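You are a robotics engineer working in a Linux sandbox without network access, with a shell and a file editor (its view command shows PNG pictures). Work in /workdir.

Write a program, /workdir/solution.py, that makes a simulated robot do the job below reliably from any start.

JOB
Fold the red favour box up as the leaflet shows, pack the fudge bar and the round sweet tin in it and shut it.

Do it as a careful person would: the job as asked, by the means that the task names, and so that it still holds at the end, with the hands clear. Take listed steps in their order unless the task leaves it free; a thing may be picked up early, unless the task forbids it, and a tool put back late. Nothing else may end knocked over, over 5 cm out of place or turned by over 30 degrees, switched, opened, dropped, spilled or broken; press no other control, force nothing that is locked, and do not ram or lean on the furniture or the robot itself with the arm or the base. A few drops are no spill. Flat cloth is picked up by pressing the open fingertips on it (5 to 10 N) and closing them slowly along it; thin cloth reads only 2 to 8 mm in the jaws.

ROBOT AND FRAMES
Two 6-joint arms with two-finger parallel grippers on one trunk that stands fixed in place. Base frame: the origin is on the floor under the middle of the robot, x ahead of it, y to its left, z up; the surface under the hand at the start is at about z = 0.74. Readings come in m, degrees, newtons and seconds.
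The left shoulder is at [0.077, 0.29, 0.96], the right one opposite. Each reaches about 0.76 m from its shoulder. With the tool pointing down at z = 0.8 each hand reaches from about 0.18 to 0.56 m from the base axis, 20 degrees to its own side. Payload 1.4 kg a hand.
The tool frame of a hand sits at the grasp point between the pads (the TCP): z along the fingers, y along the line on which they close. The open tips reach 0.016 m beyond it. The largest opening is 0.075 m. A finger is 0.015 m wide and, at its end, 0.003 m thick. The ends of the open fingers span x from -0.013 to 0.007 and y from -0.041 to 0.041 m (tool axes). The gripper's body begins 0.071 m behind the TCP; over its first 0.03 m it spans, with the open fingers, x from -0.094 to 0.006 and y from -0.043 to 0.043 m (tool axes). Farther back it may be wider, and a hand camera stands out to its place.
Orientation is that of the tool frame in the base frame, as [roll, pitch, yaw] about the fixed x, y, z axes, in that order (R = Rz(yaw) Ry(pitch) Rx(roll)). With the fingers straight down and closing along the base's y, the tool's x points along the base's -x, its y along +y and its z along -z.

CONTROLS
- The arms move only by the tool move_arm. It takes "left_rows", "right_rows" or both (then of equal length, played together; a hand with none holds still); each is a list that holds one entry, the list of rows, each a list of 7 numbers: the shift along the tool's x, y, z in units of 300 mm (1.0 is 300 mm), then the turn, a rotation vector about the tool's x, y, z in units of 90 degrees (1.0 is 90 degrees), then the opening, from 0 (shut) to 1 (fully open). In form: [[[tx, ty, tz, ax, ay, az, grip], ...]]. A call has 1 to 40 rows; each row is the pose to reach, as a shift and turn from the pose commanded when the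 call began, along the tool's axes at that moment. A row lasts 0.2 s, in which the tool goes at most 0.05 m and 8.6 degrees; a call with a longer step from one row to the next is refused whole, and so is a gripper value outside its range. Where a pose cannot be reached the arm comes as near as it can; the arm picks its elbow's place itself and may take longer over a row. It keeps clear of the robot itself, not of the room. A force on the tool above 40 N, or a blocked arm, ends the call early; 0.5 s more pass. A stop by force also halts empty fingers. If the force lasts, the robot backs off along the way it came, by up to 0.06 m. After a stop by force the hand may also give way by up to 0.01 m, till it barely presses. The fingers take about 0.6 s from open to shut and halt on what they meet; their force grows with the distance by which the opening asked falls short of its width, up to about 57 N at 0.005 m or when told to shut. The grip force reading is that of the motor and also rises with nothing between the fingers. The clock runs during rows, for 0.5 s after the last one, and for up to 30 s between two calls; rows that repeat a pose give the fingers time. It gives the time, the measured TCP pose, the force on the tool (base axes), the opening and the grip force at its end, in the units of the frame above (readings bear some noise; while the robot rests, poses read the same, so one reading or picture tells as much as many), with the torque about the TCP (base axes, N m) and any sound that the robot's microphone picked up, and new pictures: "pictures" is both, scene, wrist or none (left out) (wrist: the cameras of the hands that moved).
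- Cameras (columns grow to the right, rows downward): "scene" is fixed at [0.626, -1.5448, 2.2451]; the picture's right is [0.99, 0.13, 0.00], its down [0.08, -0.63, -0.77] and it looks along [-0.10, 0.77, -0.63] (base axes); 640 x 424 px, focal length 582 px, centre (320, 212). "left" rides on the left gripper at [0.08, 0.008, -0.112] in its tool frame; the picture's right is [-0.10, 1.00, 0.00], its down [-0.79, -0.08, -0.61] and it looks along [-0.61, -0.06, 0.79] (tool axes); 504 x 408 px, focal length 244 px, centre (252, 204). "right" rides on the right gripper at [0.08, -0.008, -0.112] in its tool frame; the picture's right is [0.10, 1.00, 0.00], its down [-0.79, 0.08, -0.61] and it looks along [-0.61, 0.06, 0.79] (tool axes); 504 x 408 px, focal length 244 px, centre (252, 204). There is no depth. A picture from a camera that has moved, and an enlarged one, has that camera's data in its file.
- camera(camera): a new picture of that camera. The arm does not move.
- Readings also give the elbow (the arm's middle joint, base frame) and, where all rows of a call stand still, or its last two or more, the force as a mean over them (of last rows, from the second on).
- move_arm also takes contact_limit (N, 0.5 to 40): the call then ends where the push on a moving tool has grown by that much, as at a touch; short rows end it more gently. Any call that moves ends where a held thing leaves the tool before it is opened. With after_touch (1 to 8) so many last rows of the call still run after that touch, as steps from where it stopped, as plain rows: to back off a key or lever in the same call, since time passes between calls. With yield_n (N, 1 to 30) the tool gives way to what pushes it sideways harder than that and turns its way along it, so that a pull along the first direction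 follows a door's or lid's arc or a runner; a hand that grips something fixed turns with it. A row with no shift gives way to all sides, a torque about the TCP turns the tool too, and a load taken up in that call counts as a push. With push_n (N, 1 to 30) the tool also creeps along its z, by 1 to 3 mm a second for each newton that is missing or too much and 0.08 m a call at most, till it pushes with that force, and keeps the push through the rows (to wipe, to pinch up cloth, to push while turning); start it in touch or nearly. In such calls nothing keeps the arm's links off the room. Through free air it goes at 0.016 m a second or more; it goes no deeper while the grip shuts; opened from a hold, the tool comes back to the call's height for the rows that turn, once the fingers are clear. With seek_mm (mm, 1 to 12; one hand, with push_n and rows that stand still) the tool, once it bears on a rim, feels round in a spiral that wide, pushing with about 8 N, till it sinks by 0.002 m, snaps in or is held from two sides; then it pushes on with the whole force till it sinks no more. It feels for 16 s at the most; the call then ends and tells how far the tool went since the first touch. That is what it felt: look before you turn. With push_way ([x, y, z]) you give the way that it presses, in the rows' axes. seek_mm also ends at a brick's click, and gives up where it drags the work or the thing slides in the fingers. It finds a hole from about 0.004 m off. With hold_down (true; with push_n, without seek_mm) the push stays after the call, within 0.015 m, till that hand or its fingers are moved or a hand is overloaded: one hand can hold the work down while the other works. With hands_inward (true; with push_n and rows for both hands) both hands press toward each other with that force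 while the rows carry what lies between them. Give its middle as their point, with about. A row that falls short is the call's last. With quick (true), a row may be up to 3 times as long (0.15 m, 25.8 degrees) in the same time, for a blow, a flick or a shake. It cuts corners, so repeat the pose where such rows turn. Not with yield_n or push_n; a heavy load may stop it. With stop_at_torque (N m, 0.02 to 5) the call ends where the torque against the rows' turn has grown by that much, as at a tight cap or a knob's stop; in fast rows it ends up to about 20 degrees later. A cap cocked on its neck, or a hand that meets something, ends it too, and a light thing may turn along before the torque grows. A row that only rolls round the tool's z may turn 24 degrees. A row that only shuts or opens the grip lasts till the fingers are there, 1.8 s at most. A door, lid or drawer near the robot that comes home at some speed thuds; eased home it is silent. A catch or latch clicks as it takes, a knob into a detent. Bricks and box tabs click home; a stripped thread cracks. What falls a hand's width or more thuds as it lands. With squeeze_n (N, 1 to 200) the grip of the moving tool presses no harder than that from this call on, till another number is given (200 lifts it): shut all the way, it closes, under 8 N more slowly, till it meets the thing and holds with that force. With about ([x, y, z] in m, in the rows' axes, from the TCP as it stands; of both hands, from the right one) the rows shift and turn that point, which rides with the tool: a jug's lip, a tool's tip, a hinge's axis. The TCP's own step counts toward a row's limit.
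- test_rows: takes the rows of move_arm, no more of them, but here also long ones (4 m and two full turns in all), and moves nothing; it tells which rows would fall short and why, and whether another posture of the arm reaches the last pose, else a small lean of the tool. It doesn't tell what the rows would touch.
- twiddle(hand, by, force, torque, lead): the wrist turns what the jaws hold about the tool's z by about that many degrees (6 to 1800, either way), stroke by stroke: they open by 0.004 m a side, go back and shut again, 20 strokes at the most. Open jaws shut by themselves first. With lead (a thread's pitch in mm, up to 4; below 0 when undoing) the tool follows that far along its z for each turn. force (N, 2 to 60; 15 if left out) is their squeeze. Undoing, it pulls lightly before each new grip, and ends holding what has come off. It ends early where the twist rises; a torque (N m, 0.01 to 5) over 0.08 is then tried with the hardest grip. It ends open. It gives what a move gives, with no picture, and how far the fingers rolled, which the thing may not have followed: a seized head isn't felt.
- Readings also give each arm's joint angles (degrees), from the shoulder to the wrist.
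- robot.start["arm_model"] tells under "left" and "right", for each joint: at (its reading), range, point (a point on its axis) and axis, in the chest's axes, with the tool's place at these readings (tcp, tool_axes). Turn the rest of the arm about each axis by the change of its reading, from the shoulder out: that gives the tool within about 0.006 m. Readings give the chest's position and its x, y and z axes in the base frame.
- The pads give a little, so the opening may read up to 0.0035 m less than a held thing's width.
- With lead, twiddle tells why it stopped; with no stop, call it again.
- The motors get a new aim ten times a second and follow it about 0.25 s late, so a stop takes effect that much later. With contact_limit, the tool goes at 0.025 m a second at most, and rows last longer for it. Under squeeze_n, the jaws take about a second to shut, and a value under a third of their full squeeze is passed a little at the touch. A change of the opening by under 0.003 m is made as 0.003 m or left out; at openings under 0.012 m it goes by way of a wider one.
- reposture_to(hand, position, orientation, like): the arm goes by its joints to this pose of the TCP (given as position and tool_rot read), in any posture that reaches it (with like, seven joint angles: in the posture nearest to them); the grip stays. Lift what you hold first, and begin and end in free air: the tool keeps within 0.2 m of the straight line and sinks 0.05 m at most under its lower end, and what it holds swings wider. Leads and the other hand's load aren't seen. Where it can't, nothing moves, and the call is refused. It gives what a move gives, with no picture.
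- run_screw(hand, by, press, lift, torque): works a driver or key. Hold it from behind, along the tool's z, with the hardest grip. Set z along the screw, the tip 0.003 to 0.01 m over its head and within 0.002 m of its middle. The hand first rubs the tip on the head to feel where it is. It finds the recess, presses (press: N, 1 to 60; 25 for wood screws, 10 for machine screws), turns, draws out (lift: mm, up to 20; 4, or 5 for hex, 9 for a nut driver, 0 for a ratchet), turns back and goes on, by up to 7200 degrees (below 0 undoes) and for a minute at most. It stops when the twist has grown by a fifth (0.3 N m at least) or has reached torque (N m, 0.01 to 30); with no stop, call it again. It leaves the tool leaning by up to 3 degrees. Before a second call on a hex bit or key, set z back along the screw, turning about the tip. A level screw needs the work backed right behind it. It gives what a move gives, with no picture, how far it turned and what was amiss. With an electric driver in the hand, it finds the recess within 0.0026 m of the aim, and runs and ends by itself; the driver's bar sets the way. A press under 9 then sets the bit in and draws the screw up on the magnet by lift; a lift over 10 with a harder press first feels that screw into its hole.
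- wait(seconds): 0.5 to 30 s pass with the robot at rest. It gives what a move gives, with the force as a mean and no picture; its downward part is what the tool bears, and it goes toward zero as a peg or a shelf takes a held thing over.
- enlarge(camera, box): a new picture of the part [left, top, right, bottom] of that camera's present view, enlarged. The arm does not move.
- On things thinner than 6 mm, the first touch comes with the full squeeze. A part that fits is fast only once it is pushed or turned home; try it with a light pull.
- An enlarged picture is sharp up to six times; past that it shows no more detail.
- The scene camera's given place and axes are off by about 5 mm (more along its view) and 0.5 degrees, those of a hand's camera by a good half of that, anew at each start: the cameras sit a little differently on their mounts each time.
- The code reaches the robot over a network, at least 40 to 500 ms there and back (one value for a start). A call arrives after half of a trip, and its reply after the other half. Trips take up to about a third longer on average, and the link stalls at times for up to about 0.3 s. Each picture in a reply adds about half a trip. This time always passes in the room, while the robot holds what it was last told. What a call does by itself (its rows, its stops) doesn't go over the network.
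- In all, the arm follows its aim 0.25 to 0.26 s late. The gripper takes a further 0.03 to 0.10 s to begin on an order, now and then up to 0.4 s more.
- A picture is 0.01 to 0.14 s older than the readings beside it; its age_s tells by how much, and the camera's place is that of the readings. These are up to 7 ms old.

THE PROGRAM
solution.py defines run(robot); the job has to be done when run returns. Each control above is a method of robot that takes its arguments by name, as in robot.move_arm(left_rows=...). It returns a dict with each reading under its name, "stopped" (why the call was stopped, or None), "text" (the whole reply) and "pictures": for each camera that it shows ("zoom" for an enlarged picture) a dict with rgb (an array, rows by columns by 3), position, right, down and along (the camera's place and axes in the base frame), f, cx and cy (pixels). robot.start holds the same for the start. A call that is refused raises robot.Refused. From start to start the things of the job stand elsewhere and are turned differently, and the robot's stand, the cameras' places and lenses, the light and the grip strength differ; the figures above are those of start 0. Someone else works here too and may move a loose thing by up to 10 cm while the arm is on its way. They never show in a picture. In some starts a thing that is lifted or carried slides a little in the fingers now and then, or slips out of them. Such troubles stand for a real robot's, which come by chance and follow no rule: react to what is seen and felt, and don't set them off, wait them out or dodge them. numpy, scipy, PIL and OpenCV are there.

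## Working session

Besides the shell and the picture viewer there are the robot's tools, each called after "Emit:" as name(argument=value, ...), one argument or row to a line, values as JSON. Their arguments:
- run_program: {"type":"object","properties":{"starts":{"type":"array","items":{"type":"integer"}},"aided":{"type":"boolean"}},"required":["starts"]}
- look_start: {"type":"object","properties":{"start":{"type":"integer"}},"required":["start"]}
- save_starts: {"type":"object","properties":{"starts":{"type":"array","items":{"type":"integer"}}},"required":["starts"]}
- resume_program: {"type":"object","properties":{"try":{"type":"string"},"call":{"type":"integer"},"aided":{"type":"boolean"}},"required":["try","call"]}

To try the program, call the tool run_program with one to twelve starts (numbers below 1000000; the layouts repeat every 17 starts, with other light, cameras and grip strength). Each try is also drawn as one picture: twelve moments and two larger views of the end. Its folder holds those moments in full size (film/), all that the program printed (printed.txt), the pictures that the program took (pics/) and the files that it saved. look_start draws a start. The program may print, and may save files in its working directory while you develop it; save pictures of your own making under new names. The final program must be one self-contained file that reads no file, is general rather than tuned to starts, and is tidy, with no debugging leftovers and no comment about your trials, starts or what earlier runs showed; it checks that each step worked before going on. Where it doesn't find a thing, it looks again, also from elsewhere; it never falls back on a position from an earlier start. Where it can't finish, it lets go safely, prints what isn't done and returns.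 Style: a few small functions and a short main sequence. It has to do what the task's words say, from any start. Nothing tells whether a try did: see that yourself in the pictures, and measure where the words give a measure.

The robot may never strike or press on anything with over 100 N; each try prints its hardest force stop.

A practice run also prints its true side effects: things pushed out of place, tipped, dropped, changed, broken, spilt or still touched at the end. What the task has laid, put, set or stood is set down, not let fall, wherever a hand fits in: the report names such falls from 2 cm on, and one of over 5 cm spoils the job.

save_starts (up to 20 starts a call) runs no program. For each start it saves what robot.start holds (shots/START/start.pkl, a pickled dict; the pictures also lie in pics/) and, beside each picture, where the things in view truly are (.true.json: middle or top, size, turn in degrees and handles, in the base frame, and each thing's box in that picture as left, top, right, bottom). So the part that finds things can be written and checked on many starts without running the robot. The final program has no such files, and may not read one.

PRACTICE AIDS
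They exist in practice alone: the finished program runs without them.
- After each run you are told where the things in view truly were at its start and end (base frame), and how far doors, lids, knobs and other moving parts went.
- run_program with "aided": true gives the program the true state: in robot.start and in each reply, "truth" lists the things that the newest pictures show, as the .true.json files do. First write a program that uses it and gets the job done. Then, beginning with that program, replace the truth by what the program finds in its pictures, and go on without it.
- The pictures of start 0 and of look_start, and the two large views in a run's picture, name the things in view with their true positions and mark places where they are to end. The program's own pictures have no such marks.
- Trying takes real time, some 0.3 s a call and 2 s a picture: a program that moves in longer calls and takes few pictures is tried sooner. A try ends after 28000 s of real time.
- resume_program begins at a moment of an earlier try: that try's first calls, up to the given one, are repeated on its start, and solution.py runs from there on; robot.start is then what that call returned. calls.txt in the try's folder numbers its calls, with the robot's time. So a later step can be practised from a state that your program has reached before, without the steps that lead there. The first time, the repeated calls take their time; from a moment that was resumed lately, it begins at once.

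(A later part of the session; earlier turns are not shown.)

```bash
cd /workdir/dev; ./brief 077; for s in 34 38; do echo == $s; awk '/MARK ears/,0' ../runs/077_start$s/log.txt | grep -v -E 'end_front|let_go|^\+' | cut -c1-140 | head -32; done
```

```text
== start34: sur45 front137 back184 ears231 [box has slipped in the fingers] 2x[tabs of the right inner wall have not clicked home] [right outer wall is not folded far enough] ! 442 look confirm 0.30** LOST d 2 0 -1 ! FAILED: the box is not to be seen 
== start35: sur45 55 3 (left): at 40 N  [left was stopped on its way] front141 back206 ears253 sr307 sl351 wl377 wr414 tuck424 [fudge bar has moved] get466 toD483 p1512 p2557 shut588 end592 
== start36: sur46 front129 back192 ears239 sr293 sl334 wl361 wr397 tuck407 get437 toD455 p1482 p2508 ! FAILED: the box has moved 
== start38: sur45 front109 back156 ears204 [tabs of the right inner wall have not clicked home] ! 305 look confirm 0.40** LOST d 2 0 -1 [box is not to be seen] ! 313 look attempt 0.33** LOST d 1 -1 -1 lfe:83/82 lbe:83/81 ! 317 look take_hold 0.25** LOST d 1 -1 -1 lfe:83/82 lbe:83/ [box is not to be seen] ! 324 look attempt 0.33** LOST d 1 -1 -1 lfe:83/82 lbe:83/81 ! 328 look take_hold 0.24** LOST d 1 -1 -1 lfe:83/82 lbe:83/ [box is not to be seen] ! 335 look attempt 0.34** LOST d 1 -1 -1 lfe:83/82 lbe:83/81 ! 339 look take_hold 0.25** LOST d 1 -1 -1 lfe:83/82 lbe:83/ ! FAILED: the box is not to be seen 
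== start39: sur45 front146 back193 ears241 sr296 sl346 wl372 wr408 tuck418 get418 toD436 p1463 p2490 shut520 end524 
== start41: sur45 front137 back200 ears247 sr299 sl341 wl367 wr403 tuck413 get413 toD431 p1457 p2483 shut514 end518 
== start42: sur45 front133 back189 ears238 sr300 332 3 (left): at 42 N  sl343 wl371 wr407 tuck417 get417 toD435 p1462 p2488 shut520 end524 
== start43: sur45 front113 back158 ears205 sr260 290 3 (left): at 40 N  sl302 wl330 wr366 tuck376 get376 toD394 [fudge bar has moved] p1437 p2463 shut494 end498 
== start44: sur45 front136 back190 [there is no free way for the left] ears263 sr325 sl365 wl392 wr428 tuck438 get438 toD456 p1491 p2517 shut548 end552 
== start46: sur45 front125 back173 ears220 sr280 sl329 wl363 wr407 tuck417 get417 toD435 p1463 p2489 shut521 end525 
== start47: sur45 front112 ! 151 look overfold_front 0.18** LOST d 1 4 0 fw:82/98 bw:28 [box is not to be seen] [back wall is not folded far enough] back252 ears299 sr362 394 2 (left): at 40 N  [left was stopped on its way] sl412 wl448 wr484 tuck494 get494 toD512 p1539 p2565 shut596 end600 
== start50: sur45 front129 back176 ears224 sr303 341 3 (left): at 40 N  sl352 wl381 wr417 tuck427 get427 toD445 p1474 p2500 shut530 end534 
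== 34
MARK ears 231 t=386 [360 131 -86] fw:84 bw:44 rfe:86 rbe:86 lfe:86 lbe:82
. 237 lip_under l -66 -74 59 e -3 3 -1 F 1 2 -1 w4.6/0 [357 147 -84 z14 t12] fw:68 
Trying again: the box has slipped in the fingers.
. 238 ear_hands r 306 -13 39 e 0 3 0 F 1 1 -2 w15.0/0 [357 145 -84 z15 t12] fw:64 
. 241 ear_hands l -122 -91 144 e -1 5 0 F 0 -1 -1 w55.2/0  
? plan take_hold l 1:j17
. 254 take_hold l -57 -75 29 e -2 1 -1 F -1 0 1 w2.3/57  fw:72 
. 260 lip_under l -69 -72 59 e -4 2 -1 F 1 0 -2 w2.3/57 [358 154 -83 z28 t12] fw:66 low:5 
. 261 lip_under r 192 0 15 e 0 0 1 F 0 -2 1 w0.0/44 [354 151 -84 z29 t12] row:2 
. 262 lip_under l -56 -75 32 e 2 -2 -1 F -1 -1 1 w2.3/57 [354 142 -84 z3 t1] fw:74 row:17 rwt:8 riw:7 low:1 
. 263 aise_flap r 187 0 55 e 1 0 -3 F 0 -2 2 w0.0/44 [358 147 -84 z2 t1] row:43 rwt:1 riw:1 
. 276 take_hold r 55 -74 30 e 0 1 0 F 4 -2 1 w2.3/57 [359 148 -84] 
. 283 rop_walls l -110 -7 56 e -1 -4 -4 F -2 5 21 w74.7/0 [365 149 -84] bw:92 l:-1 rbe:88 
. 292 roll_flap r 97 3 11 e 0 3 1 F 2 -3 1 w26.5/1  rfe:90 row:89 rwt:72 riw:91 
. 293 roll_flap r 105 2 11 e 0 2 -1 F -4 5 -1 w8.5/57 [365 148 -84] rwt:67 riw:113 lfe:84 
. 294 roke_down r 115 -1 1 e 10 -3 -10 F -3 -1 25 w8.5/30  
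. 295 roke_down r 116 -1 -3 e 12 -4 -4 F -4 -5 36 w9.0/25  rwt:69 riw:111 
. 296 roll_flap r 109 3 5 e -7 5 8 F 2 -6 23 w9.0/24  
. 297 roll_flap r 101 1 91 e -4 1 -1 F 0 -1 -1 w44.9/0 [365 148 -84 z3 t1] rfe:87 row:49 rwt:38 riw:64 
. 303 bear_down r 105 -2 66 e 4 -2 -4 F 4 -4 16 w0.0/43 [365 148 -84] row:39 rwt:45 riw:78 lbe:80 
. 304 bear_down r 106 -3 64 e 5 -3 -6 F 6 -5 25 w0.0/44  rfe:90 
. 305 atten_top r 79 -4 87 e 0 2 1 F -1 -1 -2 w0.0/43  rfe:86 rwt:38 riw:63 
Trying again: the tabs of the right inner wall have not clicked home.
. 306 ear_hands l -110 -1 91 e -3 3 -3 F 0 0 -2 w75.0/0 [364 149 -83] fw:78 rbe:86 lfe:79 lbe:71 
. 308 ear_hands r 108 -13 127 e 0 0 -1 F -2 3 0 w15.0/0  bw:59 
! 312 look attempt 0.82  d 1 0 -1 fw:78/78 bw:58/59 rfe:89/86 rbe:85/86 row:36/40 rwt:46/38 riw:55/63 lfe:77/79 lbe:71/71
! 316 look take_hold 0.82  d 1 0 -1 rwt:45/38 riw:57/63
! 320 look confirm 0.85  d 1 0 -1 riw:58/63
. 321 take_hold l -56 -72 29 e -1 1 -1 F 0 -4 6 w2.3/58  
. 324 carry l -55 -68 30 e 1 3 0 F 0 0 1 w2.3/57 [364 143 -85] bw:56 
. 325 carry l -54 -68 31 e 1 3 0 F 0 0 -1 w2.3/57 [363 142 -85] 
. 340 take_hold r 55 -73 32 e 0 0 1 F 2 -2 1 w2.1/57 [362 141 -86] 
== 38
MARK ears 204 t=381 [378 166 -85] fw:84 bw:45 rfe:87 rbe:86 lfe:86 lbe:82
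. 207 carry l -55 -74 32 e 1 2 1 F 0 2 0 w2.3/56 [358 167 -87] bw:48 
. 208 carry l -56 -74 33 e 0 2 2 F 0 0 -1 w2.3/56 [357 167 -87 z1 t1] 
. 215 carry l -56 -67 33 e 0 0 0 F -1 -1 1 w2.3/56 [365 170 -86 z1 t1] fw:82 
. 216 carry l -56 -66 35 e 0 1 1 F 0 1 -1 w2.3/56 [366 170 -86 z2 t1] 
. 226 lip_under l -66 -58 67 e -4 3 1 F 1 0 -1 w2.3/56 [367 178 -86 z32 t14] fw:63 low:4 
. 227 lip_under r 193 1 13 e 1 1 -1 F 1 -2 1 w0.0/43 [366 177 -86 z32 t14] 
. 228 lip_under l -54 -63 37 e 1 -2 -1 F -2 -1 3 w2.3/56 [364 169 -86 z5 t3] fw:73 row:16 rwt:8 riw:7 low:1 
. 229 aise_flap r 187 -1 57 e 1 -1 -1 F 1 -2 2 w0.0/44 [365 174 -85 z4 t2] row:43 rwt:1 riw:1 
. 242 take_hold r 55 -75 32 e 0 0 1 F 2 0 2 w2.1/57 [366 174 -86] 
. 249 rop_walls l -111 -5 56 e -3 -2 -4 F 0 4 18 w74.7/0 [372 176 -86] bw:92 l:-1 lbe:85 
. 258 roll_flap r 97 4 14 e 0 4 4 F 4 -2 4 w26.5/3  rfe:90 rbe:90 row:89 rwt:98 riw:63 
. 259 roll_flap r 104 3 16 e -1 3 4 F -2 3 3 w8.5/42  rwt:69 riw:111 
. 260 roke_down r 114 2 10 e 9 -1 -6 F -6 -1 21 w8.5/42  
. 261 roke_down r 116 1 4 e 11 -2 -6 F -7 -2 28 w8.5/42  
. 262 roke_down r 116 1 3 e 12 -2 -1 F -4 -4 35 w8.5/42  
. 263 roll_flap r 108 6 14 e -8 5 10 F -3 -1 11 w8.5/42  rwt:71 
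. 264 roll_flap r 103 1 92 e -2 1 0 F 0 -1 -1 w45.3/0  riw:108 
. 270 bear_down r 104 -3 67 e 3 -3 -3 F 10 -4 20 w0.0/45  lfe:84 
. 271 bear_down r 105 -4 65 e 4 -4 -5 F 9 -5 24 w0.0/44  
. 272 atten_top r 80 -11 89 e -1 1 2 F -1 0 -2 w0.0/44  
Trying again: the tabs of the right inner wall have not clicked home.
. 273 ear_hands l -108 -1 94 e -1 3 0 F 0 1 -1 w75.0/0  lbe:81 
. 275 ear_hands r 116 -18 122 e 0 1 0 F -1 3 -1 w15.0/0  
! 279 look attempt 0.90  d -2 1 0 fw:89/90 bw:90/91 rfe:78/90 rbe:90/90 row:90/90 rwt:52/70 riw:56/108 lfe:81/82 lbe:81/81
! 283 look take_hold 0.88  d -1 0 0 rfe:80/90 rwt:53/70
! 287 look confirm 0.82  d -1 -1 0 rfe:80/90 rwt:53/70
. 288 take_hold l -56 -68 30 e -1 -2 -1 F -1 -2 0 w2.3/58 [370 176 -85] 
. 294 roll_flap r 97 0 10 e 0 0 0 F 3 -3 0 w26.5/0  bw:61 rfe:87 rbe:84 row:16 rwt:47 riw:62 
. 295 roll_flap r 104 0 11 e -1 0 -1 F -4 3 0 w1.8/57  rfe:90 
. 296 roke_down r 116 -3 3 e 12 -4 -8 F -6 1 24 w2.3/32 [369 176 -85] fw:91 rfe:86 row:12 
. 297 roke_down r 118 -5 -3 e 14 -5 -6 F -5 -1 30 w2.5/24  row:4 
```

```bash
cd /workdir/dev; cat > rl.py <<'E'
import glob,re,sys
for d in sorted(glob.glob(f'/workdir/runs/{sys.argv[1]}_start*')):
    A={};o='';last=None
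    for l in open(d+'/log.txt'):
        if l[0]!='.': 
            if 'click' in l: o+='C'
            continue
        A.update(re.findall(r'(\w+):(-?\d+)',l));m=re.match(r'\. \d+ (roll_flap|roke_down|bear_down|atten_top|clench) (.) (\S+) \S+ (\S+) e .* F (\S+) \S+ (\S+) w([\d.]+)/(\d+)',l)
        if m and abs(int(m[3]))>75 and (m[1]!='bear_down' or last in('roll_flap','bear_down') and 55<int(m[4])<80):
            h=m[2]
            if h==sys.argv[2]: o+=f" {'s' if m[1]=='roke_down' else m[1][0]}{A.get(h+'wt')}"+(f"(z{m[4]} F{m[5]},{m[6]} o{A[h+'ow']})" if m[1]=='bear_down' else f"/{m[8]}" if m[1]=='roke_down' else '')
        last=m and m[1]
    print(d[15:17]+'s'+d[23:],o[:150])
E
python3 rl.py '07[467]' r; python3 rl.py '077' l
```

```text
74s20  r98 r69 c69 c69 s69/29 s75/24C s81/20 r81 r81 b86(z66 F4,15 o90) b94(z64 F1,20 o90) b94(z63 F1,25 o90) a94C
74s21 
74s22  r96 r73 c73 c73 s73/31C s81/24 r81 r81 b81(z67 F3,12 o89) b86(z64 F0,15 o89) b86(z59 F0,24 o89) a86C
74s28  r98 r70 c70 c70 s70/34C s80/24 r80 r80 b84(z67 F3,15 o90) b94(z63 F4,23 o90) a94C
74s30  r99 r69 c69 c69 s72/29C s81/23 r81 r81 b81(z66 F-1,11 o90) b92(z62 F0,19 o90) b95(z57 F1,25 o90) a95C
74s31  r95 r69 c69 c69 s69/31C s81/22 r81 r81 b81(z66 F3,14 o90) b94(z62 F1,20 o90) b94(z59 F1,23 o90) b94(z57 F0,24 o90) a94C
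74s32 
74s33  r98 r70 c70 c70 s70/34C s80/23 r80 r80 b91(z65 F6,16 o89) b94(z62 F5,22 o89) b94(z61 F4,25 o89) a94C
76s17  r84 r70 s70/30 s72/24C s80/25 r80 r80 b80(z66 F4,16 o89) b90(z64 F1,19 o89) b94(z62 F2,24 o89) a94C
76s18  r98 r71 s71/29C s81/24 r81 r81 b81(z66 F1,14 o90) b94(z62 F2,22 o90) b94(z60 F1,20 o90) b94(z59 F0,22 o90) a94C
76s19  r98 r72 s72/30C s81/23 r81 r81 b81(z66 F1,14 o89) b94(z61 F0,20 o89) b94(z58 F2,25 o89) a94C
76s21  r98 r69 s69/31C s80/24 r80 r80 b90(z65 F3,16 o90) b94(z62 F6,24 o90) a94C
76s23  r98 r69 s69/37 s72/37 s76/38 r78 r78C b90(z64 F3,16 o90) b94(z61 F6,24 o90) a94C
76s24  r98 r72 s72/32C s82/22 r82 r82 b89(z64 F3,15 o90) b94(z61 F5,26 o90) a94C
76s25  r96 r71 s71/32 s76/25C s81/26 r81 r81 b83(z66 F4,13 o89) b86(z62 F7,22 o89) b86(z61 F6,23 o89) a86C
76s26  r93 r74 s74/34C s81/24 r81 r81 b84(z66 F0,14 o90) b94(z62 F0,19 o90) b94(z57 F2,25 o90) a94
76s27  r98 r73 s73/31C s80/24 r80 r80 b80(z67 F2,13 o89) b86(z63 F4,22 o89) b86(z63 F5,23 o89) a86C
76s29  r98 r70 s70/36 s72/35 s74/36 r74 r78C b89(z65 F5,16 o90) b94(z62 F6,23 o90) a94C
76s32  r98 r70 s70/34 s70/35 s74/35 r74 r76C b81(z66 F1,13 o89) b92(z61 F0,19 o89) b92(z58 F2,23 o89) a92C
76s37  r76 r68 s68/30 s68/24 s78/25 r78 r78C r80 r80 r80 r80 b80(z67 F0,13 o89) b87(z64 F-1,18 o89) b95(z62 F-2,23 o89) b95(z60 F-1,26 o89) a95C
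77s34  r72 r67 s67/30 s69/25 r69 r38 b45(z66 F4,16 o39) b45(z64 F6,25 o39) a38C r65 r62 s62/30 s62/24 s62/25 r62 r38 a40C r34 r34 s34/34 s34/25 s34/26 s34/2
77s35  r98 r69 s69/29 s74/23C s81/23 r81 r81 b81(z65 F2,13 o89) b86(z61 F3,21 o89) b86(z60 F5,23 o89) b86(z58 F3,25 o89) a86C
77s36  r74 r68 s68/30 s68/23 s70/25 s73/17 r73 r73C b82(z65 F3,14 o89) b90(z62 F2,21 o89) b94(z59 F2,23 o89) a94C
77s38  r98 r69 s69/42 s69/42 s69/42 r71 r71 b71(z67 F10,20 o89) b71(z65 F9,24 o89) a71C r47 r47 s47/32 s47/24 s47/25 s47/15 r47 r42
77s39  r98 r70 s70/30 s75/24C s81/24 r81 r81 b81(z68 F3,10 o89) b86(z63 F0,16 o89) b93(z58 F0,22 o89) a93C
77s41  r99 r70 s70/33C s81/23 r81 r81 b91(z65 F3,16 o90) b94(z62 F8,25 o90) a94C
77s42  r95 r66 s66/31 s69/25 s80/26C s86/16 r86 r86 b86(z66 F6,15 o89) b86(z62 F3,19 o89) b86(z60 F4,23 o89) a86C
77s43  r82 r70 s70/33C s80/23 r80 r80 b86(z65 F5,16 o89) b94(z62 F4,21 o89) b94(z59 F5,24 o89) a94C
77s44  r75 r68 s68/30 s71/24 s76/21 s76/18 r76 r76C b84(z66 F3,17 o89) b94(z64 F3,23 o89) b94(z63 F2,23 o89) a94C
77s46  r98 r70 s70/32C s81/22 r81 r81 b81(z65 F1,10 o90) b87(z61 F4,20 o90) b87(z60 F6,26 o90) a87C
77s47  r81 r69 s69/38 s69/38 s72/38 r72 r74C b81(z66 F4,13 o89) b86(z62 F5,23 o89) a86C
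77s50  r88 r68 s68/33C s80/23 r80 r80 b85(z66 F4,15 o90) b85(z63 F3,21 o90) b85(z61 F4,24 o90) a85C
77s34 CC
77s35 C r98 r70 s70/29 s70/23 s73/23C s80/18 r80 r80 b80(z67 F2,12 o90) b86(z65 F4,18 o90) b95(z63 F1,22 o90) b95(z63 F1,26 o90) a95
77s36 C r97 r71 s71/29 s80/23C s80/24 r82 r82 b89(z66 F0,14 o89) b95(z64 F2,24 o89) a95
77s38 C
77s39 C r98 r70 s70/30 s77/23C s81/24 r81 r81 b86(z66 F1,14 o89) b94(z64 F1,19 o89) b94(z63 F-1,24 o89) a94
77s41 C r98 r69 s69/32C s81/22 r81 r81 b84(z66 F1,14 o89) b94(z63 F0,20 o89) b94(z63 F2,24 o89) a94
77s42 C r98 r70 s70/45 s70/45 s70/45 s70/45 r70 r74C b90(z65 F1,16 o90) b94(z64 F-3,19 o90) b94(z63 F-1,26 o90) a94
77s43 C r92 r72 s75/35C s83/23 r83 r83 b90(z65 F-1,16 o90) b94(z64 F0,23 o90) b94(z63 F0,22 o90) b94(z63 F1,28 o90) a94
77s44 C r93 r70 s70/30C s80/24 r80 r80 b91(z67 F-2,16 o90) b94(z65 F-3,25 o90) a94
77s46 C r98 r74 s74/32C s82/22 r82 r82 b82(z66 F0,12 o90) b94(z64 F0,20 o90) b94(z63 F0,24 o90) a94
77s47 C r98 r70 s73/29C s82/23 r82 r82 b84(z64 F0,22 o90) b84(z64 F-1,23 o90) b86(z63 F1,26 o90) a86
77s50 C r91 r73 s76/34C s82/23 r82 r82 b88(z65 F1,16 o90) b94(z64 F1,22 o90) b94(z63 F0,24 o90) a94
```

```bash
cd /workdir/dev; awk '/MARK p2/,0' ../runs/077_start36/log.txt | cut -c1-120|head -4; echo; sed -n '/MARK front/,/ 166 /p' ../runs/077_start47/log.txt | grep -v -E 'let_go' | cut -c1-140 | tail -16; echo; grep -B3 -A2 'NOTE 394' ../runs/077_start47/log.txt | cut -c1-120;  echo; grep -B4 -A1 'NOTE 55' ../runs/077_start35/log.txt | cut -c1-120; for s in 34 36 44 41; do grep -A1 prop_walls ../runs/077_start$s/log.txt | head -1| cut -c1-120; done; cat src/f_handling.py
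```

```text
MARK p2 508 t=1114 [374 130 -49] fw:90 bw:90 tf:46 rlw:82 llw:85
+ 512 look confirm 0.86**  d 1 0 -1
! <run_path>.Failed: the box has moved
. 512  l -193 1 238 e 1 -1 -1 F 0 0 0 w75.0/0 [394 155 -63] tf:38 

. 570 lower_lid r -3 14 206 e -3 1 -2 F 0 -4 -1 w0.0/36 [402 132 -50] l:26 
+ 573 look lower_lid 0.73**  d 0 1 0 l:27/26
+ 577 look confirm 0.77  d 0 0 0
. 578 shut_lid r 21 -23 174 e 1 0 -2 F 0 -4 1 w50.2/0  l:38 tf:63 rlw:87 llw:87 
+ 582 look confirm 0.79  d 0 1 0 l:40/38 tf:63/61
. 583 brace l -10 86 1 e -3 1 -3 F 1 3 0 w0.0/36 [401 131 -50] bw:91 
. 585 bear_down l -7 86 -3 e -1 1 -2 F -1 0 20 w0.0/36  
. 586 shut_lid r 23 -30 132 e 3 -9 -9 F 1 -4 4 w42.6/2  l:49 tf:101 
. 589 shut_lid r 23 -50 61 e 3 7 -5 F 0 5 7 w59.8/1 [400 130 -51] l:91 tf:89 rlw:89 llw:89 
. 590 shut_lid r 20 -57 103 e 0 0 -3 F 0 0 -1 w59.8/0  
. 591 shut_lid l -7 106 16 e 0 1 -3 F -2 -2 1 w0.0/36  
! 596 look shut_lid 0.77  d 1 0 0 l:88/91 tf:92/89 llw:83/89
MARK shut 596 t=1152 [400 130 -51] fw:89 bw:91 l:91 tf:89 rlw:89 llw:89
. 597 ear_hands l -223 51 234 e -1 -1 -3 F 0 0 0 w74.9/0  
. 599 ear_hands r 152 -254 238 e 0 -1 0 F 0 0 -2 w74.9/0  
MARK end 600 t=1160 [400 130 -51] fw:89 bw:91 l:91 tf:89 rlw:89 llw:89

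!NOTE 392 heard: click, click
. 392 roke_down l -110 -5 0 e -4 -7 -6 F 7 -5 32 w9.0/23  lwt:82 liw:98 
. 393 roll_flap l -108 1 2 e 2 6 3 F 3 -6 30 w9.0/23  
!NOTE 394 stopped in row 2 (left hand):  at 40 N 
. 394 roll_flap l -109 2 2 e 0 0 0 F 0 -2 11 w19.8/0  liw:96 
Trying again: the left hand was stopped on its way.

. 51 bear_down l 38 178 0 e 0 -1 -2 F -2 -3 10 w0.0/37  
. 52 bear_down l 38 178 -1 e 0 -2 -3 F 0 -1 11 w0.0/37  
. 53 bear_down l 37 179 -2 e -1 -1 -4 F -2 -1 16 w0.0/36  
. 54 drag l 72 217 -6 e -3 -14 -7 F -5 -25 29 w0.0/37  
!NOTE 55 stopped in row 3 (left hand):  at 40 N 
. 55 drag l 76 222 -1 e 0 0 0 F 3 3 0 w0.0/36  
+ 287 look prop_walls 0.87  d 2 0 0 fw:89/89 bw:92/92 row:42/42
+ 272 look prop_walls 0.94  d 0 0 0 fw:91/90 bw:91/92 row:40/41
+ 304 look prop_walls 0.81  d 1 3 0 fw:91/90 bw:92/92 row:42/43
+ 281 look prop_walls 0.77  d 0 1 0 fw:90/89 bw:92/92 row:37/41
# ---------------------------------------------------------------- handling card

def rest_after(angle):
    """Where a crease comes to rest once it has been bent this far."""
    return 0.6 * (angle - 22)


def resistance(rig, crease, angle):
    """The torque that it takes to hold a crease at this angle."""
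    corners = apply(inv(PANELS[crease].hinge), PANELS[crease].outline)
    length = np.ptp(corners[abs(corners[:, 1]) < 1e-4, 0])
    return 4.5 * length * np.radians(np.clip(angle - rig.angle(crease) + 4, 0, 20))


def pushing(rig, panel, at, angles=None, push=0, off=0):
    """The shut fingertips on, or `off` mm from, a panel's outer face, at this place of the flat blank (mm)."""
    panels = rig.panels(angles)
    return Step(tips_at(apply(panels[panel], mm(*at, -1.4 - off))), force=push * panels[panel][:3, 2], panels=panels)


def clamping(rig, panel, at, angles=None, jaws=0, back=0):
    """The jaws round a panel, with the tips at this place of the flat blank (mm) or drawn back from it."""
    panels = rig.panels(angles)
    poses = panels[panel] @ tips_at(mm(*at, 0), closing_along(Z)) @ pose(-back * Z)
    return Step(poses, jaws, panels=panels, touching=True, holding=True)


def one_finger(place, toward, jaws, force, panels, tolerance=0):
    """One fingertip of the open jaws at this place and the other one in this direction."""
    attitudes = closing_along(toward, tolerance)
    poses = tips_at(place, attitudes) @ pose(np.outer(np.sign(attitudes[:, :3, 1] @ toward) * jaws / 2, Y))
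    return Step(poses, jaws, force, panels=panels, touching=not tolerance)


def require(rig, crease, least):
    if rig.angle(crease) < least:
        raise Failed(f"the {crease} is not folded far enough")


def settle(arm):
    """The front wall lies between the pads: move the box and the wall to match."""
    rig = arm.rig
    if not 0.001 < arm.width < 0.005:
        raise Failed(f"the {arm.hand} hand has not got the front wall")
    hinge = rig.hinge("front wall")
    tool = inv(hinge) @ arm.tool
    normal, along = Y if rig.locked else tool[:3, 1] * np.sign(tool[1, 1]), tool[0, 3] * X
    shift = pose(along + (tool[:3, 3] - along) @ normal / normal[1] * Y, bearing(-normal[0], normal[1]) * Z)
    rig.expect_box(hinge @ shift @ pose(-along) @ inv(hinge) @ rig.box)
    rig.tracker.state[slot("front wall")] = 90 + np.degrees(np.arcsin(normal[2]))
    rig.bent.discard("front wall")
    arm.preload, arm.aim, arm.has_box = arm.preload + arm.aim - arm.joints, arm.joints, True


def bend_front(arm, *stops):
    """Turn the held front wall to each of these angles, pressing down with the force given for it."""
    rig, hinge = arm.rig, arm.rig.hinge("front wall")
    grasp = inv(hinge @ spin(X, rig.angle("front wall"))) @ arm.goal
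    arm.move(*(Step(hinge @ spin(X, angle) @ grasp, force=-down * Z) for angle, down in stops))
    rig.tracker.state[slot("front wall")] = stops[-1][0]


def let_go(arm):
    """Open the jaws and draw the hand back along its fingers."""
    if arm.has_box:
        tool, arm.has_box = arm.tool, False
        if "front wall" not in arm.rig.known:
            arm.rig.expect({"front wall": 75})
        arm.move(Step(tool), Step(tool, 0.04), Step(tool @ pose(-0.055 * Z), 0.04))


def take_hold(arm):
    """Grip the front wall at this hand's end."""
    rig = arm.rig
    rig.look()
    y, slant = (-104, 52) if rig.locked and arm is rig.left else (-98, 62)
    grip = clamping(rig, "front wall", (55 * arm.side, y), {"front wall": max(rig.angle("front wall"), 72)}, 0.046)
    cameras = bearing(*(grip.pose[:, :3, 0] @ grip.panels["front wall"][:3, :2] * (arm.side, 1)).T)
    grip = grip._replace(pose=grip.pose[abs(cameras - slant) < 5])
    above, grip = approach(arm, grip._replace(pose=grip.pose @ pose(-0.06 * Z)), grip)
    arm.move(above, grip, Step(grip.pose))
    settle(arm)


def hold(arm, angle=82):
    """Have this hand alone hold the box by its front wall, and that wall, if still free, at this angle."""
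    if not arm.has_box:
        let_go(arm.other)
        stand_by(arm.other)
        take_hold(arm)
    bend_front(arm, (arm.rig.known.get("front wall", angle), 12))


def crowding(rig, places, hands=(), lift=np.eye(4)):
    """How badly the box, and hands at these points of its frame (mm), would lack room at each x, y and yaw."""
    card = np.concatenate([apply(inv(rig.box) @ T, RIMS[name][0][::3]) for name, T in rig.panels().items()])
    poses = on_table(*places.T) @ lift
    gaps = [rig.room.gap(apply(poses, card), 0.017), *(rig.room.gap(apply(poses, mm(hand)), 0.005) for hand in hands)]
    gaps += [rig.room.to_edge[cell_of(apply(poses, 0.8 * PANELS["floor"].outline))]]
    return sum(((0.03 - gap.min(1)).clip(0) / 0.011)**3 for gap in gaps)


def free_place(rig, low, high, *hands):
    """An x, y and yaw for the box, in or near this range, that is close by and has room for hands at these points."""
    here, slack = rig.tracker.state[SLIDE], np.array([0.03, 0.05, 16])
    places = np.r_[[here], RANDOM.uniform(low - slack, high + slack, (5000, 3))]
    costs = crowding(rig, places, hands) + norm((places - places.clip(low, high)) / (0.01, 0.02, 5), axis=1)**2
    return places[(costs + norm((places - here) / (0.1, 0.1, 30), axis=1) + 0.5 * (places != here).any(1)).argmin()]


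def box_is_at(rig, place, slack=1):
    return (abs(place - rig.tracker.state[SLIDE]) < np.multiply(slack, (0.008, 0.01, 3))).all()


def way_to(rig, place, lifts):
    """Poses that lead the box to this x, y and yaw past the things round it, with the first of these lifts that will do."""
    here = rig.tracker.state[SLIDE]
    detours = RANDOM.normal(0, 0.3 * norm((place - here) / (1, 1, 250)), (600, 3)).clip(-0.08, 0.08)
    turns = (here + place) / 2 + detours * (1, 1, 250)
    ways = np.r_[np.linspace(here, turns, 6), np.linspace(turns, place, 6)[1:]]
    strides = norm(np.diff(ways, axis=0) / (0.01, 0.01, 2.5), axis=2)
    costs = [60 * rank + sum(stride * (0.1 * stride + crowding(rig, places, [(0, -125, 115)], lift))
                             for stride, places in zip(strides, ways[1:-1])) for rank, lift in enumerate(lifts)]
    rank, best = divmod(np.argmin(costs), len(turns))
    return on_table(*ways[:, best].T) @ lifts[rank]


def tipping(holder, tilt):
    """The move, in its own frame, that tips the box about its edge on the holding hand's side."""
    edge = 245 if holder.rig.angle(f"{holder.hand} outer wall") < 20 else 108
    pivot = pose(mm(holder.side * edge, 0, 0))
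    return pose(0.002 * Z) @ pivot @ spin(Y, holder.side * tilt) @ inv(pivot)


def gliding(arm, place, ahead):
    """Poses with the fingertips at this place in which friction along this way neither lifts them nor digs them in."""
    poses = tips_at(place, ATTITUDES[ATTITUDES[:, 2, 2] < -cos(50)])
    links = link_poses(arm.hand, joints_for(arm.hand, poses))
    up, along = (joint_torques(links, place, force) / np.sqrt(STIFFNESS) for force in (Z, ahead))
    return poses[abs((up * along).sum(1)) < 0.6 * (up * up).sum(1)]


def drag(arm, zone):
    """Slide the flat blank into this zone under the fingertips. It lags behind them, and turns like a trailer."""
    rig, place, inertia = arm.rig, free_place(arm.rig, *zone), 0.033
    spots = mm(*[(x, y, 1.4) for x, y in ((0, 55), *product((-70, 70), (-30, 100, 225)), (-150, 0), (150, 0))] * 3)
    shares, misses = np.repeat((1, 0.6, 0.3), len(spots) // 3)[:, None], np.zeros(len(spots))
    for slack in np.linspace(1.5, 3, 8):
        if box_is_at(rig, place, slack):
            return
        starts, goals = apply(rig.box, spots), apply(on_table(*place), spots)
        levers, strokes = starts - starts[0], shares * (goals - starts)
        turns = np.degrees(np.cross(levers, strokes)[:, 2] / (inertia + norm(levers, axis=1)**2))
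        boxes = pose(starts + strokes) @ spin(Z, turns) @ pose(-starts) @ rig.box
        awkward = np.maximum(abs(norm(starts - FOOT[arm.hand], axis=1) - 0.47) - 0.11, 0.27 - starts[:, 0]).clip(0)
        costs = crowding(rig, np.c_[boxes[:, :2, 3], turn_of(rig.box)[2] + turns]) + awkward / 0.001
        best = (costs + (misses + norm(apply(boxes, spots) - goals, axis=2).mean(1)) / 0.003).argmin()
        stroke, ahead = strokes[best], unit(strokes[best])
        hands = gliding(arm, starts[best], ahead)
        _, *steps = approach(arm, Step(pose(0.03 * Z) @ hands),
                             *(Step(pose(shift) @ hands, 0, 7 * ahead - 15 * Z, holding=True) for shift in (0 * Z, stroke + 0.007 * ahead)))
        rig.expect_box(boxes[best])
        down = arm.bear_down(steps[0], 15)
        arm.move(*(Step(step.pose, 0, 7 * ahead - down * Z) for step in steps), pace=0.012)
        arm.move(Step(steps[1].pose), Step(pose(0.06 * Z) @ steps[1].pose))
        rig.look()
        misses += (spots == spots[best]).all(1) * max(0, norm((rig.box - boxes[best])[:3, 3]) - 0.015)
    raise Failed("the box does not follow the hand")


def carry(arm, zone):
    """Take the box by its front wall to a free place in this zone; once its walls are locked, just off the table."""
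    rig, place = arm.rig, free_place(arm.rig, *zone)
    for _ in range(3):
        if not box_is_at(rig, place):
            hold(arm)
            stand_by(arm.other)
            way = way_to(rig, place, [pose(0.006 * Z * ("left outer wall" in rig.locked)), tipping(arm, 7)])
            grasp = inv(rig.box) @ arm.goal
            rig.expect_box(way[-1])
            arm.move(*(Step(T @ grasp) for T in way))
            arm.move(Step(pose(0.001 * Z) @ rig.box @ grasp), pace=0.005)
            settle(arm)
            hold(arm)
            rig.look()
    if not box_is_at(rig, place, 3):
        raise Failed("the box does not follow the hand")


def sweep(arm, crease, at, far, press):
    """Fold a panel over to this angle with the shut fingertips, press it there with this force, and let it spring back."""
    rig, start, rest = arm.rig, arm.rig.angle(crease), rest_after(far)
    lever = apply(inv(PANELS[crease].hinge), mm(*at, 0))[1]
    swaying = {} if rig.locked else {"lid": (0, 14, 28)}
    stops = [(angle, resistance(rig, crease, angle) / lever, 0) for angle in np.linspace(start, far, 2 + int((far - start) / 22))]
    stops = [(start, 0, 15), *stops, (far, press, 0), ((far + rest) / 2, 0, 3), (rest, 0, 10)]
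    steps = approach(arm, *(pushing(rig, crease, at, {crease: angle} | swaying, push, off) for angle, push, off in stops))
    rig.expect({crease: rest})
    arm.move(*steps)
    rig.look()


def twist(arm, crease, at, far):
    """Take a panel in the jaws and turn it about its crease to this angle, which spares the panel that bears it."""
    rig, rest = arm.rig, rest_after(far) + 4
    angles = [*np.linspace(rig.angle(crease), far, 6), (far + rest) / 2, rest]
    steps = [clamping(rig, crease, at, jaws=0.04, back=back) for back in (0.05, 0)]
    steps += [clamping(rig, crease, at, {crease: angle}) for angle in angles]
    steps += [clamping(rig, crease, at, {crease: rest}, 0.03, back) for back in (0, 0.055)]
    steps = approach(arm, *steps)
    arm.move(*steps[:3])
    if not 0.001 < arm.width < 0.005:
        arm.move(*steps[1::-1])
        raise Failed(f"the {arm.hand} hand has not got the {crease}")
    rig.expect({crease: rest})
    arm.move(*steps[3:])
    rig.look()


def slip_under(arm, steps, tilt):
    """Make these steps while the other hand tips the box by this angle."""
    box, level = arm.rig.box, arm.other.goal
    arm.other.move(Step(box @ tipping(arm.other, tilt) @ inv(box) @ level))
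    if arm.other.width > CARD + 0.0005:
        raise Failed("the box has slipped in the fingers")
    arm.move(*steps, pace=0.012)
    arm.other.move(Step(pose(0.003 * Z) @ level), pace=0.005)


def pin(arm, spots, panels=None):
    """Press the card down at one of these spots (mm), keeping clear of these poses of the panels."""
    poses = np.concatenate([tips_at(apply(arm.rig.box, mm(*spot, 1.4))) for spot in spots])
    down, = arm.begin(Step(pose(0.035 * Z) @ poses), Step(poses, 0, -10 * Z, panels=panels, holding=True))
    arm.bear_down(down, 24)
```

```bash
cd /workdir/dev; awk '$2>=140 && $2<=160' ../runs/077_start47/log.txt | grep -v -E 'let_go' | cut -c1-150; ./py -c "
from ed import *
show('g','overfold_front','fold_front_wall','fold_back_wall','fold_ears','fold_all_ears')"; awk '$2>=186 && $2<=215' ../runs/077_start44/log.txt | grep -v -E 'let_go' | cut -c1-110 | head -12
```

```text
. 140 bear_down r 94 87 0 e 2 -3 -2 F 3 1 14 w0.0/37  
. 141 bear_down r 94 87 -4 e 2 -3 -5 F 5 -1 21 w0.0/37  
. 142 bear_down r 95 86 -5 e 3 -4 -7 F 5 -2 23 w0.0/37  
. 143 ift_floor l -59 -28 108 e -5 -3 0 F -6 2 0 w2.2/55 [375 237 -83 z45 t25] bw:20 l:5 rbe:6 row:2 rlw:6 
. 144 ift_floor r 95 95 51 e 3 6 -7 F 1 2 -4 w0.0/37 [372 232 -83 z65 t10] fw:101 bw:6 l:0 rbe:1 rlw:1 
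. 145 ift_floor l -50 -65 35 e 4 -1 2 F -4 1 6 w2.2/55 [362 221 -77 z24 t18] bw:-12 
. 146 end_front l -47 -39 26 e 7 -1 8 F -3 1 13 w2.6/55 [364 216 -79 z16 t8] fw:142 bw:-3 rfe:-9 row:-1 lfe:-9 low:3 
. 148 end_front l -52 -66 35 e 2 -2 2 F 0 1 0 w2.2/55 [361 222 -78 z23 t16] fw:98 bw:-11 rfe:-4 lfe:-4 low:1 
! 151 look overfold_front 0.18** LOST d 1 4 0 fw:82/98 bw:28/-11
. 152 ear_hands r 133 81 73 e -6 2 -1 F -9 5 -4 w14.7/0 [373 193 -84 z34 t16] fw:94 
. 155 ear_hands l -96 -73 131 e 0 5 0 F 0 0 -1 w55.0/0  
+ 159 look attempt 0.89  d -1 -1 0 fw:79/80 bw:0/-0
def overfold_front(arm):
    bend_front(arm, (90, 3), (115, 5), (136, 5))
    arm.rig.call("wait", seconds=2)
    bend_front(arm, (110, 0), (82, 0))
    settle(arm)
    arm.rig.look()
def fold_front_wall(rig):
    arm = rig.left
    if rig.angle("front wall") < 50:
        stand_by(rig.right, 0.36)
        drag(arm, PINCH_ZONE)
        for _ in range(7):
            if rig.angle("front wall") < 26:
                ratchet_front(arm)
        require(rig, "front wall", 20)
        scoop_front(arm)
        bend_front(arm, (82, 3))
    hold(arm)
    carry(arm, BACK_ZONE)
    overfold_front(arm)
    let_go(arm)
def fold_back_wall(rig):
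    """The open right jaws take the tuck flap between them and, with the floor pinned, turn the back wall over."""
    def fork(angle, give=9, off=0, x=62):
        panels = rig.panels({"back wall": angle, "lid": give})
        place, ahead = apply(panels["tuck flap"], mm(x, 290, -2 - off)), panels["tuck flap"][:3, 2]
        return one_finger(place, ahead, JAWS, give / 5 * ahead, panels, 35)._replace(touching=not off)

    if rig.angle("back wall") < 15:
        carry(rig.left, BACK_ZONE)
        lift_floor(rig.left)
    carry(rig.left, BACK_ZONE)
    pin(rig.right, [(140, 0)])
    let_go(rig.left)
    pin(rig.left, [(-100, -8), (-100, 0), (-100, 10)], rig.panels({"front wall": range(68, 85, 4), "back wall": range(98, 123, 6), "lid": 9}))
    start, rest = rig.angle("back wall"), 61
    steps = approach(rig.right, fork(start, 0, 27, 120), fork(start, 0, 27), *map(fork, np.linspace(start + 12, 120, 8)),
                     fork(105, 6), fork(90, 2), fork(74, 0), fork(rest, 0, 35), fork(rest, 0, 35, 125))
    rig.expect({"back wall": rest})
    rig.right.move(*steps[:-5])
    rig.call("wait", seconds=2)
    rig.right.move(*steps[-5:])
    rig.left.move(Step(rig.left.tool))
    take_hold(rig.right)
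    stand_by(rig.left)
    require(rig, "back wall", 48)
def fold_ears(arm):
    for end, y, front in (("back", 102, 92), ("front", -92, 82)):
        ear = f"{arm.hand} {end} ear"
        if arm.rig.angle(ear) < 74:
            hold(arm.other, front)
            sweep(arm, ear, (155 * arm.side, y), 172, 2)
            require(arm.rig, ear, 72)
def fold_all_ears(rig):
    carry(rig.right, SIDE_ZONE)
    for arm in rig.arms:
        fold_ears(arm)
+ 188 look confirm 0.74  d 1 -1 0
. 189 take_hold r 54 -74 32 e -1 0 1 F 2 -1 2 w2.3/58  
. 191 end_front r 54 -70 30 e 0 1 -2 F 1 -2 10 w2.3/58 [355 166 -87] fw:82 
. 193 carry r 52 -70 33 e -2 1 1 F -3 1 0 w2.3/58 [349 88 -87] 
. 194 carry r 53 -70 33 e -1 1 0 F 0 0 -1 w2.3/58 [348 88 -87] 
. 195 end_front r 54 -73 31 e 1 -1 -2 F 2 -2 10 w2.3/58 [348 87 -87] 
+ 198 look carry 0.79  d 1 0 0
. 199 end_front r 55 -65 31 e 1 0 -2 F 1 -2 7 w2.3/57 [349 88 -87] fw:92 bw:59 
. 200 ear_hands l -314 -61 264 e -3 2 -1 F 1 0 0 w74.9/0  
. 203 ear_hands r 94 -57 127 e -2 2 0 F 0 -1 -1 w55.4/0  
+ 207 look attempt 0.71**  d 1 1 0 fw:77/78 bw:59/59
+ 211 look take_hold 0.68**  d 1 1 0
```

```bash
cd /workdir/dev; cat > /tmp/v.py <<'E'
from ld import *
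import re
O=[]
for d in sorted(glob.glob('/workdir/runs/07[467]_start*')+glob.glob('/workdir/runs/06[78]_start*')):
    s=open(d+'/log.txt').read();m=re.search(r'(\d+) look confirm.*\n(?:[^.].*\n)*\. \d+ roll_flap r (.*)',s)
    if not m: continue
    st=pickle.load(open(f'{d}/look{int(m[1]):04d}.pkl','rb'));T=st['T'];r=re.search(r'rwt:(\d+) riw:(\d+)',m[2])
    if r: O.append((int(r[1]),int(r[2]),d[15:17]+'s'+d[23:],*[T[k]['now'] for k in('front wall','back wall','lid')],m[2][:30]))
for o in sorted(O): print(*o)
for n in('right outer wall','right wall top','right inner wall','right back ear','back wall'): print(n,(PANELS[n].outline[:,:2]*1000).round(1).tolist())
E
./py /tmp/v.py
```

```text
72 91 77s34 89.3 92.0 -1.4 97 3 11 e 0 3 1 F 2 -3 1 w26.5
74 92 77s36 89.9 92.0 -1.4 97 1 11 e 0 1 1 F 1 0 1 w24.6/
75 88 68s5 89.8 92.0 -1.4 97 0 11 e 0 0 1 F 0 0 2 w26.0/
75 89 77s44 89.7 92.0 -1.4 98 1 11 e 1 1 1 F 3 -1 2 w26.1
76 89 76s37 90.8 90.7 -1.4 98 0 10 e 1 0 0 F 2 -2 1 w26.3
79 85 68s0 89.6 92.0 -1.4 97 1 12 e 0 1 2 F 0 0 2 w26.0/
80 84 68s10 90.0 92.0 -1.4 97 2 11 e 0 2 1 F 5 -2 1 w26.2
81 82 77s47 88.6 92.0 -1.4 98 1 12 e 1 1 2 F 2 -1 3 w26.2
82 82 77s43 89.7 92.0 -1.4 97 1 11 e 0 1 1 F -1 1 2 w25.8
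83 81 67s1 89.3 92.0 -1.4 97 1 10 e 0 1 0 F -3 2 2 w25.7
84 80 76s17 89.1 92.0 -1.4 98 2 11 e 1 2 1 F 2 -1 2 w26.0
88 77 77s50 89.5 91.8 -1.3 97 2 12 e 0 2 2 F 4 -2 5 w24.8
93 70 76s26 89.4 92.0 -1.4 98 4 15 e 1 4 5 F 4 -2 7 w25.0
94 69 68s6 89.8 92.0 -1.4 97 3 12 e 0 3 2 F 0 -1 5 w26.2
95 67 74s31 89.9 92.0 -1.4 97 3 13 e 0 3 3 F 3 -1 6 w26.2
95 67 77s42 89.5 92.0 -1.4 98 2 14 e 1 2 4 F 4 -2 7 w26.2
96 66 74s22 89.8 92.0 -1.4 99 0 17 e 2 0 7 F 5 -1 12 w24.
96 66 76s25 89.6 92.0 -1.4 97 1 13 e 0 1 3 F 2 -1 6 w26.4
98 62 67s12 89.1 92.0 -1.4 97 4 17 e 0 4 7 F 5 -4 9 w25.4
98 62 68s9 89.6 92.0 -1.3 97 4 14 e 0 4 4 F 4 -3 6 w26.6
98 62 76s21 89.3 92.0 -1.4 97 6 16 e 0 6 6 F 4 -3 10 w26.
98 62 76s23 90.1 92.0 -1.4 97 4 14 e 0 4 4 F 4 -3 7 w27.0
98 62 76s24 89.4 92.0 -1.4 98 4 15 e 1 4 5 F 4 -2 8 w27.0
98 62 76s29 89.0 92.0 -1.4 96 4 15 e -1 4 5 F 3 -2 6 w26.
98 62 77s46 88.9 92.0 -1.3 97 4 17 e 0 4 7 F 5 -4 10 w25.
98 63 67s14 89.9 92.0 -1.4 98 3 14 e 1 3 4 F 4 -3 8 w26.8
98 63 67s2 89.9 92.0 -1.4 99 5 15 e 2 5 5 F 6 -3 8 w26.2
98 63 68s2 89.9 92.0 -1.4 96 5 15 e -1 5 5 F 3 -2 9 w26.
98 63 74s20 92.0 89.4 -1.3 97 4 14 e 0 4 4 F 3 -3 12 w26.
98 63 74s28 89.0 92.0 -1.4 98 3 16 e 1 3 6 F 4 -3 8 w27.1
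98 63 76s18 89.3 92.0 -1.4 97 3 15 e 0 3 5 F 5 -3 5 w26.7
98 63 76s19 90.1 92.0 -1.4 97 4 14 e 0 4 4 F 4 -3 6 w26.6
98 63 77s35 89.2 92.0 -1.4 98 2 14 e 1 2 4 F 4 -3 5 w26.5
98 63 77s38 89.3 92.0 -1.4 97 4 14 e 0 4 4 F 4 -2 4 w26.5
98 64 67s3 92.0 89.2 -1.2 96 5 14 e -1 5 4 F 2 -3 10 w26
98 64 68s7 89.5 92.0 -1.4 98 3 17 e 1 3 7 F 5 -3 9 w25.2
98 64 74s33 89.5 92.0 -1.3 98 4 14 e 1 4 4 F 3 -3 5 w26.5
98 64 76s27 90.0 92.0 -1.4 97 -1 13 e 0 -1 3 F 1 -1 7 w26
98 64 76s32 89.9 92.0 -1.4 97 3 13 e 0 3 3 F 5 -3 4 w26.6
98 64 77s39 90.0 92.0 -1.4 97 -1 14 e 0 -1 4 F 1 -1 6 w26
99 61 74s30 89.5 92.0 -1.4 101 4 18 e 4 4 8 F 5 -3 11 w25
99 61 77s41 89.3 92.0 -1.4 97 5 16 e 0 5 6 F 4 -4 9 w26.7
right outer wall [[108.2, -68.0], [173.3, -68.0], [173.3, 68.0], [108.2, 68.0]]
right wall top [[173.3, -63.7], [180.2, -63.7], [180.2, 63.7], [173.3, 63.7]]
right inner wall [[180.2, -63.7], [243.5, -60.6], [243.5, 60.6], [180.2, 63.7]]
right back ear [[105.0, 70.0], [163.5, 70.0], [167.4, 74.0], [167.4, 113.0], [142.6, 126.7], [105.0, 129.2]]
back wall [[106.3, 131.4], [-106.3, 131.4], [-106.3, 66.5], [106.3, 66.5]]
```

```bash
cd /workdir/dev; cat > /tmp/e.py <<'E'
from ed import *
sub('g','''    hold(rig.right, 91)
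''','''    hold(rig.right, 90)
''')
sub('g','''bar(93, 14), bar(92, 15, raised=0),
             bar(92, raised=0)._replace''','''bar(92, 14), bar(88, 15, raised=0),
             bar(88, raised=0)._replace''')
fn('g','''
def roll_flap(arm):
    """The leading finger rolls the inner wall over the ears while the other backs the outer wall; then the jaws nip both."""
    rig, inner, out = arm.rig, f"{arm.hand} inner wall", arm.side * arm.rig.box[:3, 0]

    def rolling(x, off, angles, jaws, inward, down, tolerance):
        panels = rig.panels(flap(arm, *np.maximum(angles, now)))
        place = apply(panels[inner], mm(x * arm.side, 0, -1.4 - off))
        return one_finger(place, out, jaws, -inward * out - down * Z, panels, tolerance)

    def inside(x, z, angle, jaws, down):
        return one_finger(apply(rig.box, mm(x * arm.side, 0, z)), out, jaws, -down * Z, rig.panels(flap(arm, 90, 90, angle)))

    now = [rig.angle(crease) for crease in flap(arm, 0, 0, 0)]
    if now[0] > 80:
        steps = [inside(82, 90, 90, 0.045, 0), inside(82, 27, 90, 0.045, 0)]
    else:
        steps = [rolling(216, 12, now, 0, 0, 0, 70), rolling(214, 0, (58, 10, 8), 0.02, 2, 0, 60),
                 rolling(213, 0, (78, 20, 12), 0.06, 2, 1, 45), rolling(212, 0, (91, 50, 12), JAWS, 2, 2, 30),
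                 rolling(211, 0, (91, 76, 13), JAWS, 2, 3, 20), rolling(212, 0, (91, 95, 25), JAWS, 1, 3, 0),
                 rolling(214, 0, (90, 95, 48), 0.058, 0, 3, 0), inside(82, 27, 62, 0.035, 3)]
    *steps, nip = approach(arm, *steps, inside(84, 10, 72, 0.026, 3), inside(84, 10, 72, 0.026, 0), inside(100, 15, 90, 0.01, 0))
    rig.expect(flap(arm, 48, 45, 55))
    for _ in range(4):
        if not rig.clicks:
            with suppress(Failed):
                arm.move(*steps, pace=0.012)
            if norm((arm.tool - nip.pose)[:3, 3]) > 0.035:
                raise Failed(f"the {inner} does not roll over")
            with suppress(Failed):
                stroke_down(arm, nip.pose)
            steps = [Step(pose(0.004 * Z) @ nip.pose, 0.02)]
    arm.move(*(Step(pose(up * Z) @ nip.pose, jaws) for up, jaws in ((0, 0.03), (0.01, 0.045), (0.08, 0.045))), squeeze_n=200)
''')
fn('g','''
def stroke_down(arm, nip):
    """Nip the double wall, bear down and ease the grip till it slips, which draws the tabs into their slots."""
    arm.move(Step(nip), Step(nip), squeeze_n=200)
    arm.clench(0)
    rig, grip, slipped = arm.rig, arm.tool, 0
    for squeeze in (30, 22, 22, 16):
        if rig.clicks < 2:
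            slipped = (arm.tool - grip)[2, 3] if norm(arm.felt) < 30 else slipped
            with suppress(Failed):
                arm.move(*[Step(pose(slipped * Z) @ grip, 0, rig.box[:3, :3] @ (10 * arm.side, 0, -30))] * 3, squeeze_n=squeeze)
    arm.move(Step(pose(0.003 * Z) @ arm.tool))
    arm.move(Step(arm.tool, 0.02), squeeze_n=200)
''')
sub('g','''        rig.expect(flap(arm, 90, 90, 90) | flap(arm, 48, 45, 55) |''','''        rig.expect(flap(arm, 90, 90, 90) | flap(arm, 48, 45, 55) |''')
sub('f','''def carry(arm, zone):''','''def carry(arm, zone, slack=1):''')
sub('f','''        if not box_is_at(rig, place):
            hold(arm)''','''        if not box_is_at(rig, place, slack):
            hold(arm)''')
sub('g','''    if rig.angle("lid") < 20:
        lower_lid(arm)
''','''    if rig.angle("lid") < 20:
        carry(arm, SHUT_ZONE, 3)
        let_go(arm)
        lower_lid(arm)
''')
sub('h','''    for hand in rig.arms:
        let_go(hand)
    stand_by(arm.other)''','''    if not arm.load:
        carry(arm, SHUT_ZONE, 3)
    for hand in rig.arms:
        let_go(hand)
    stand_by(arm.other)''')
show('g','flap')
E
./py /tmp/e.py; ls ../runs/077_start34/look02[6-8]*; cat >> exp.py <<'E'

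def st_prop(rig):
    rig.look();prop_walls(rig);roll_flap(rig.right);rig.lock([*flap(rig.right, 90, 90, 90), "front wall", "back wall"]);flatten_top(rig.right)
E
python3 go.py real 34 prop from=look0271@077
```

```text
def flap(arm, outer, top, inner):
    """The angles of the three creases of a side flap, and of the ears that it pushes in."""
    ears = {f"{arm.hand} {end} ear": 90 for end in ("front", "back") if outer > 70}
    return {f"{arm.hand} outer wall": outer, f"{arm.hand} wall top": top, f"{arm.hand} inner wall": inner} | ears
../runs/077_start34/look0266.pkl
../runs/077_start34/look0271.pkl
../runs/077_start34/look0275.pkl
../runs/077_start34/look0281.pkl
../runs/077_start34/look0287.pkl
resume try 077_start34 call 268
```

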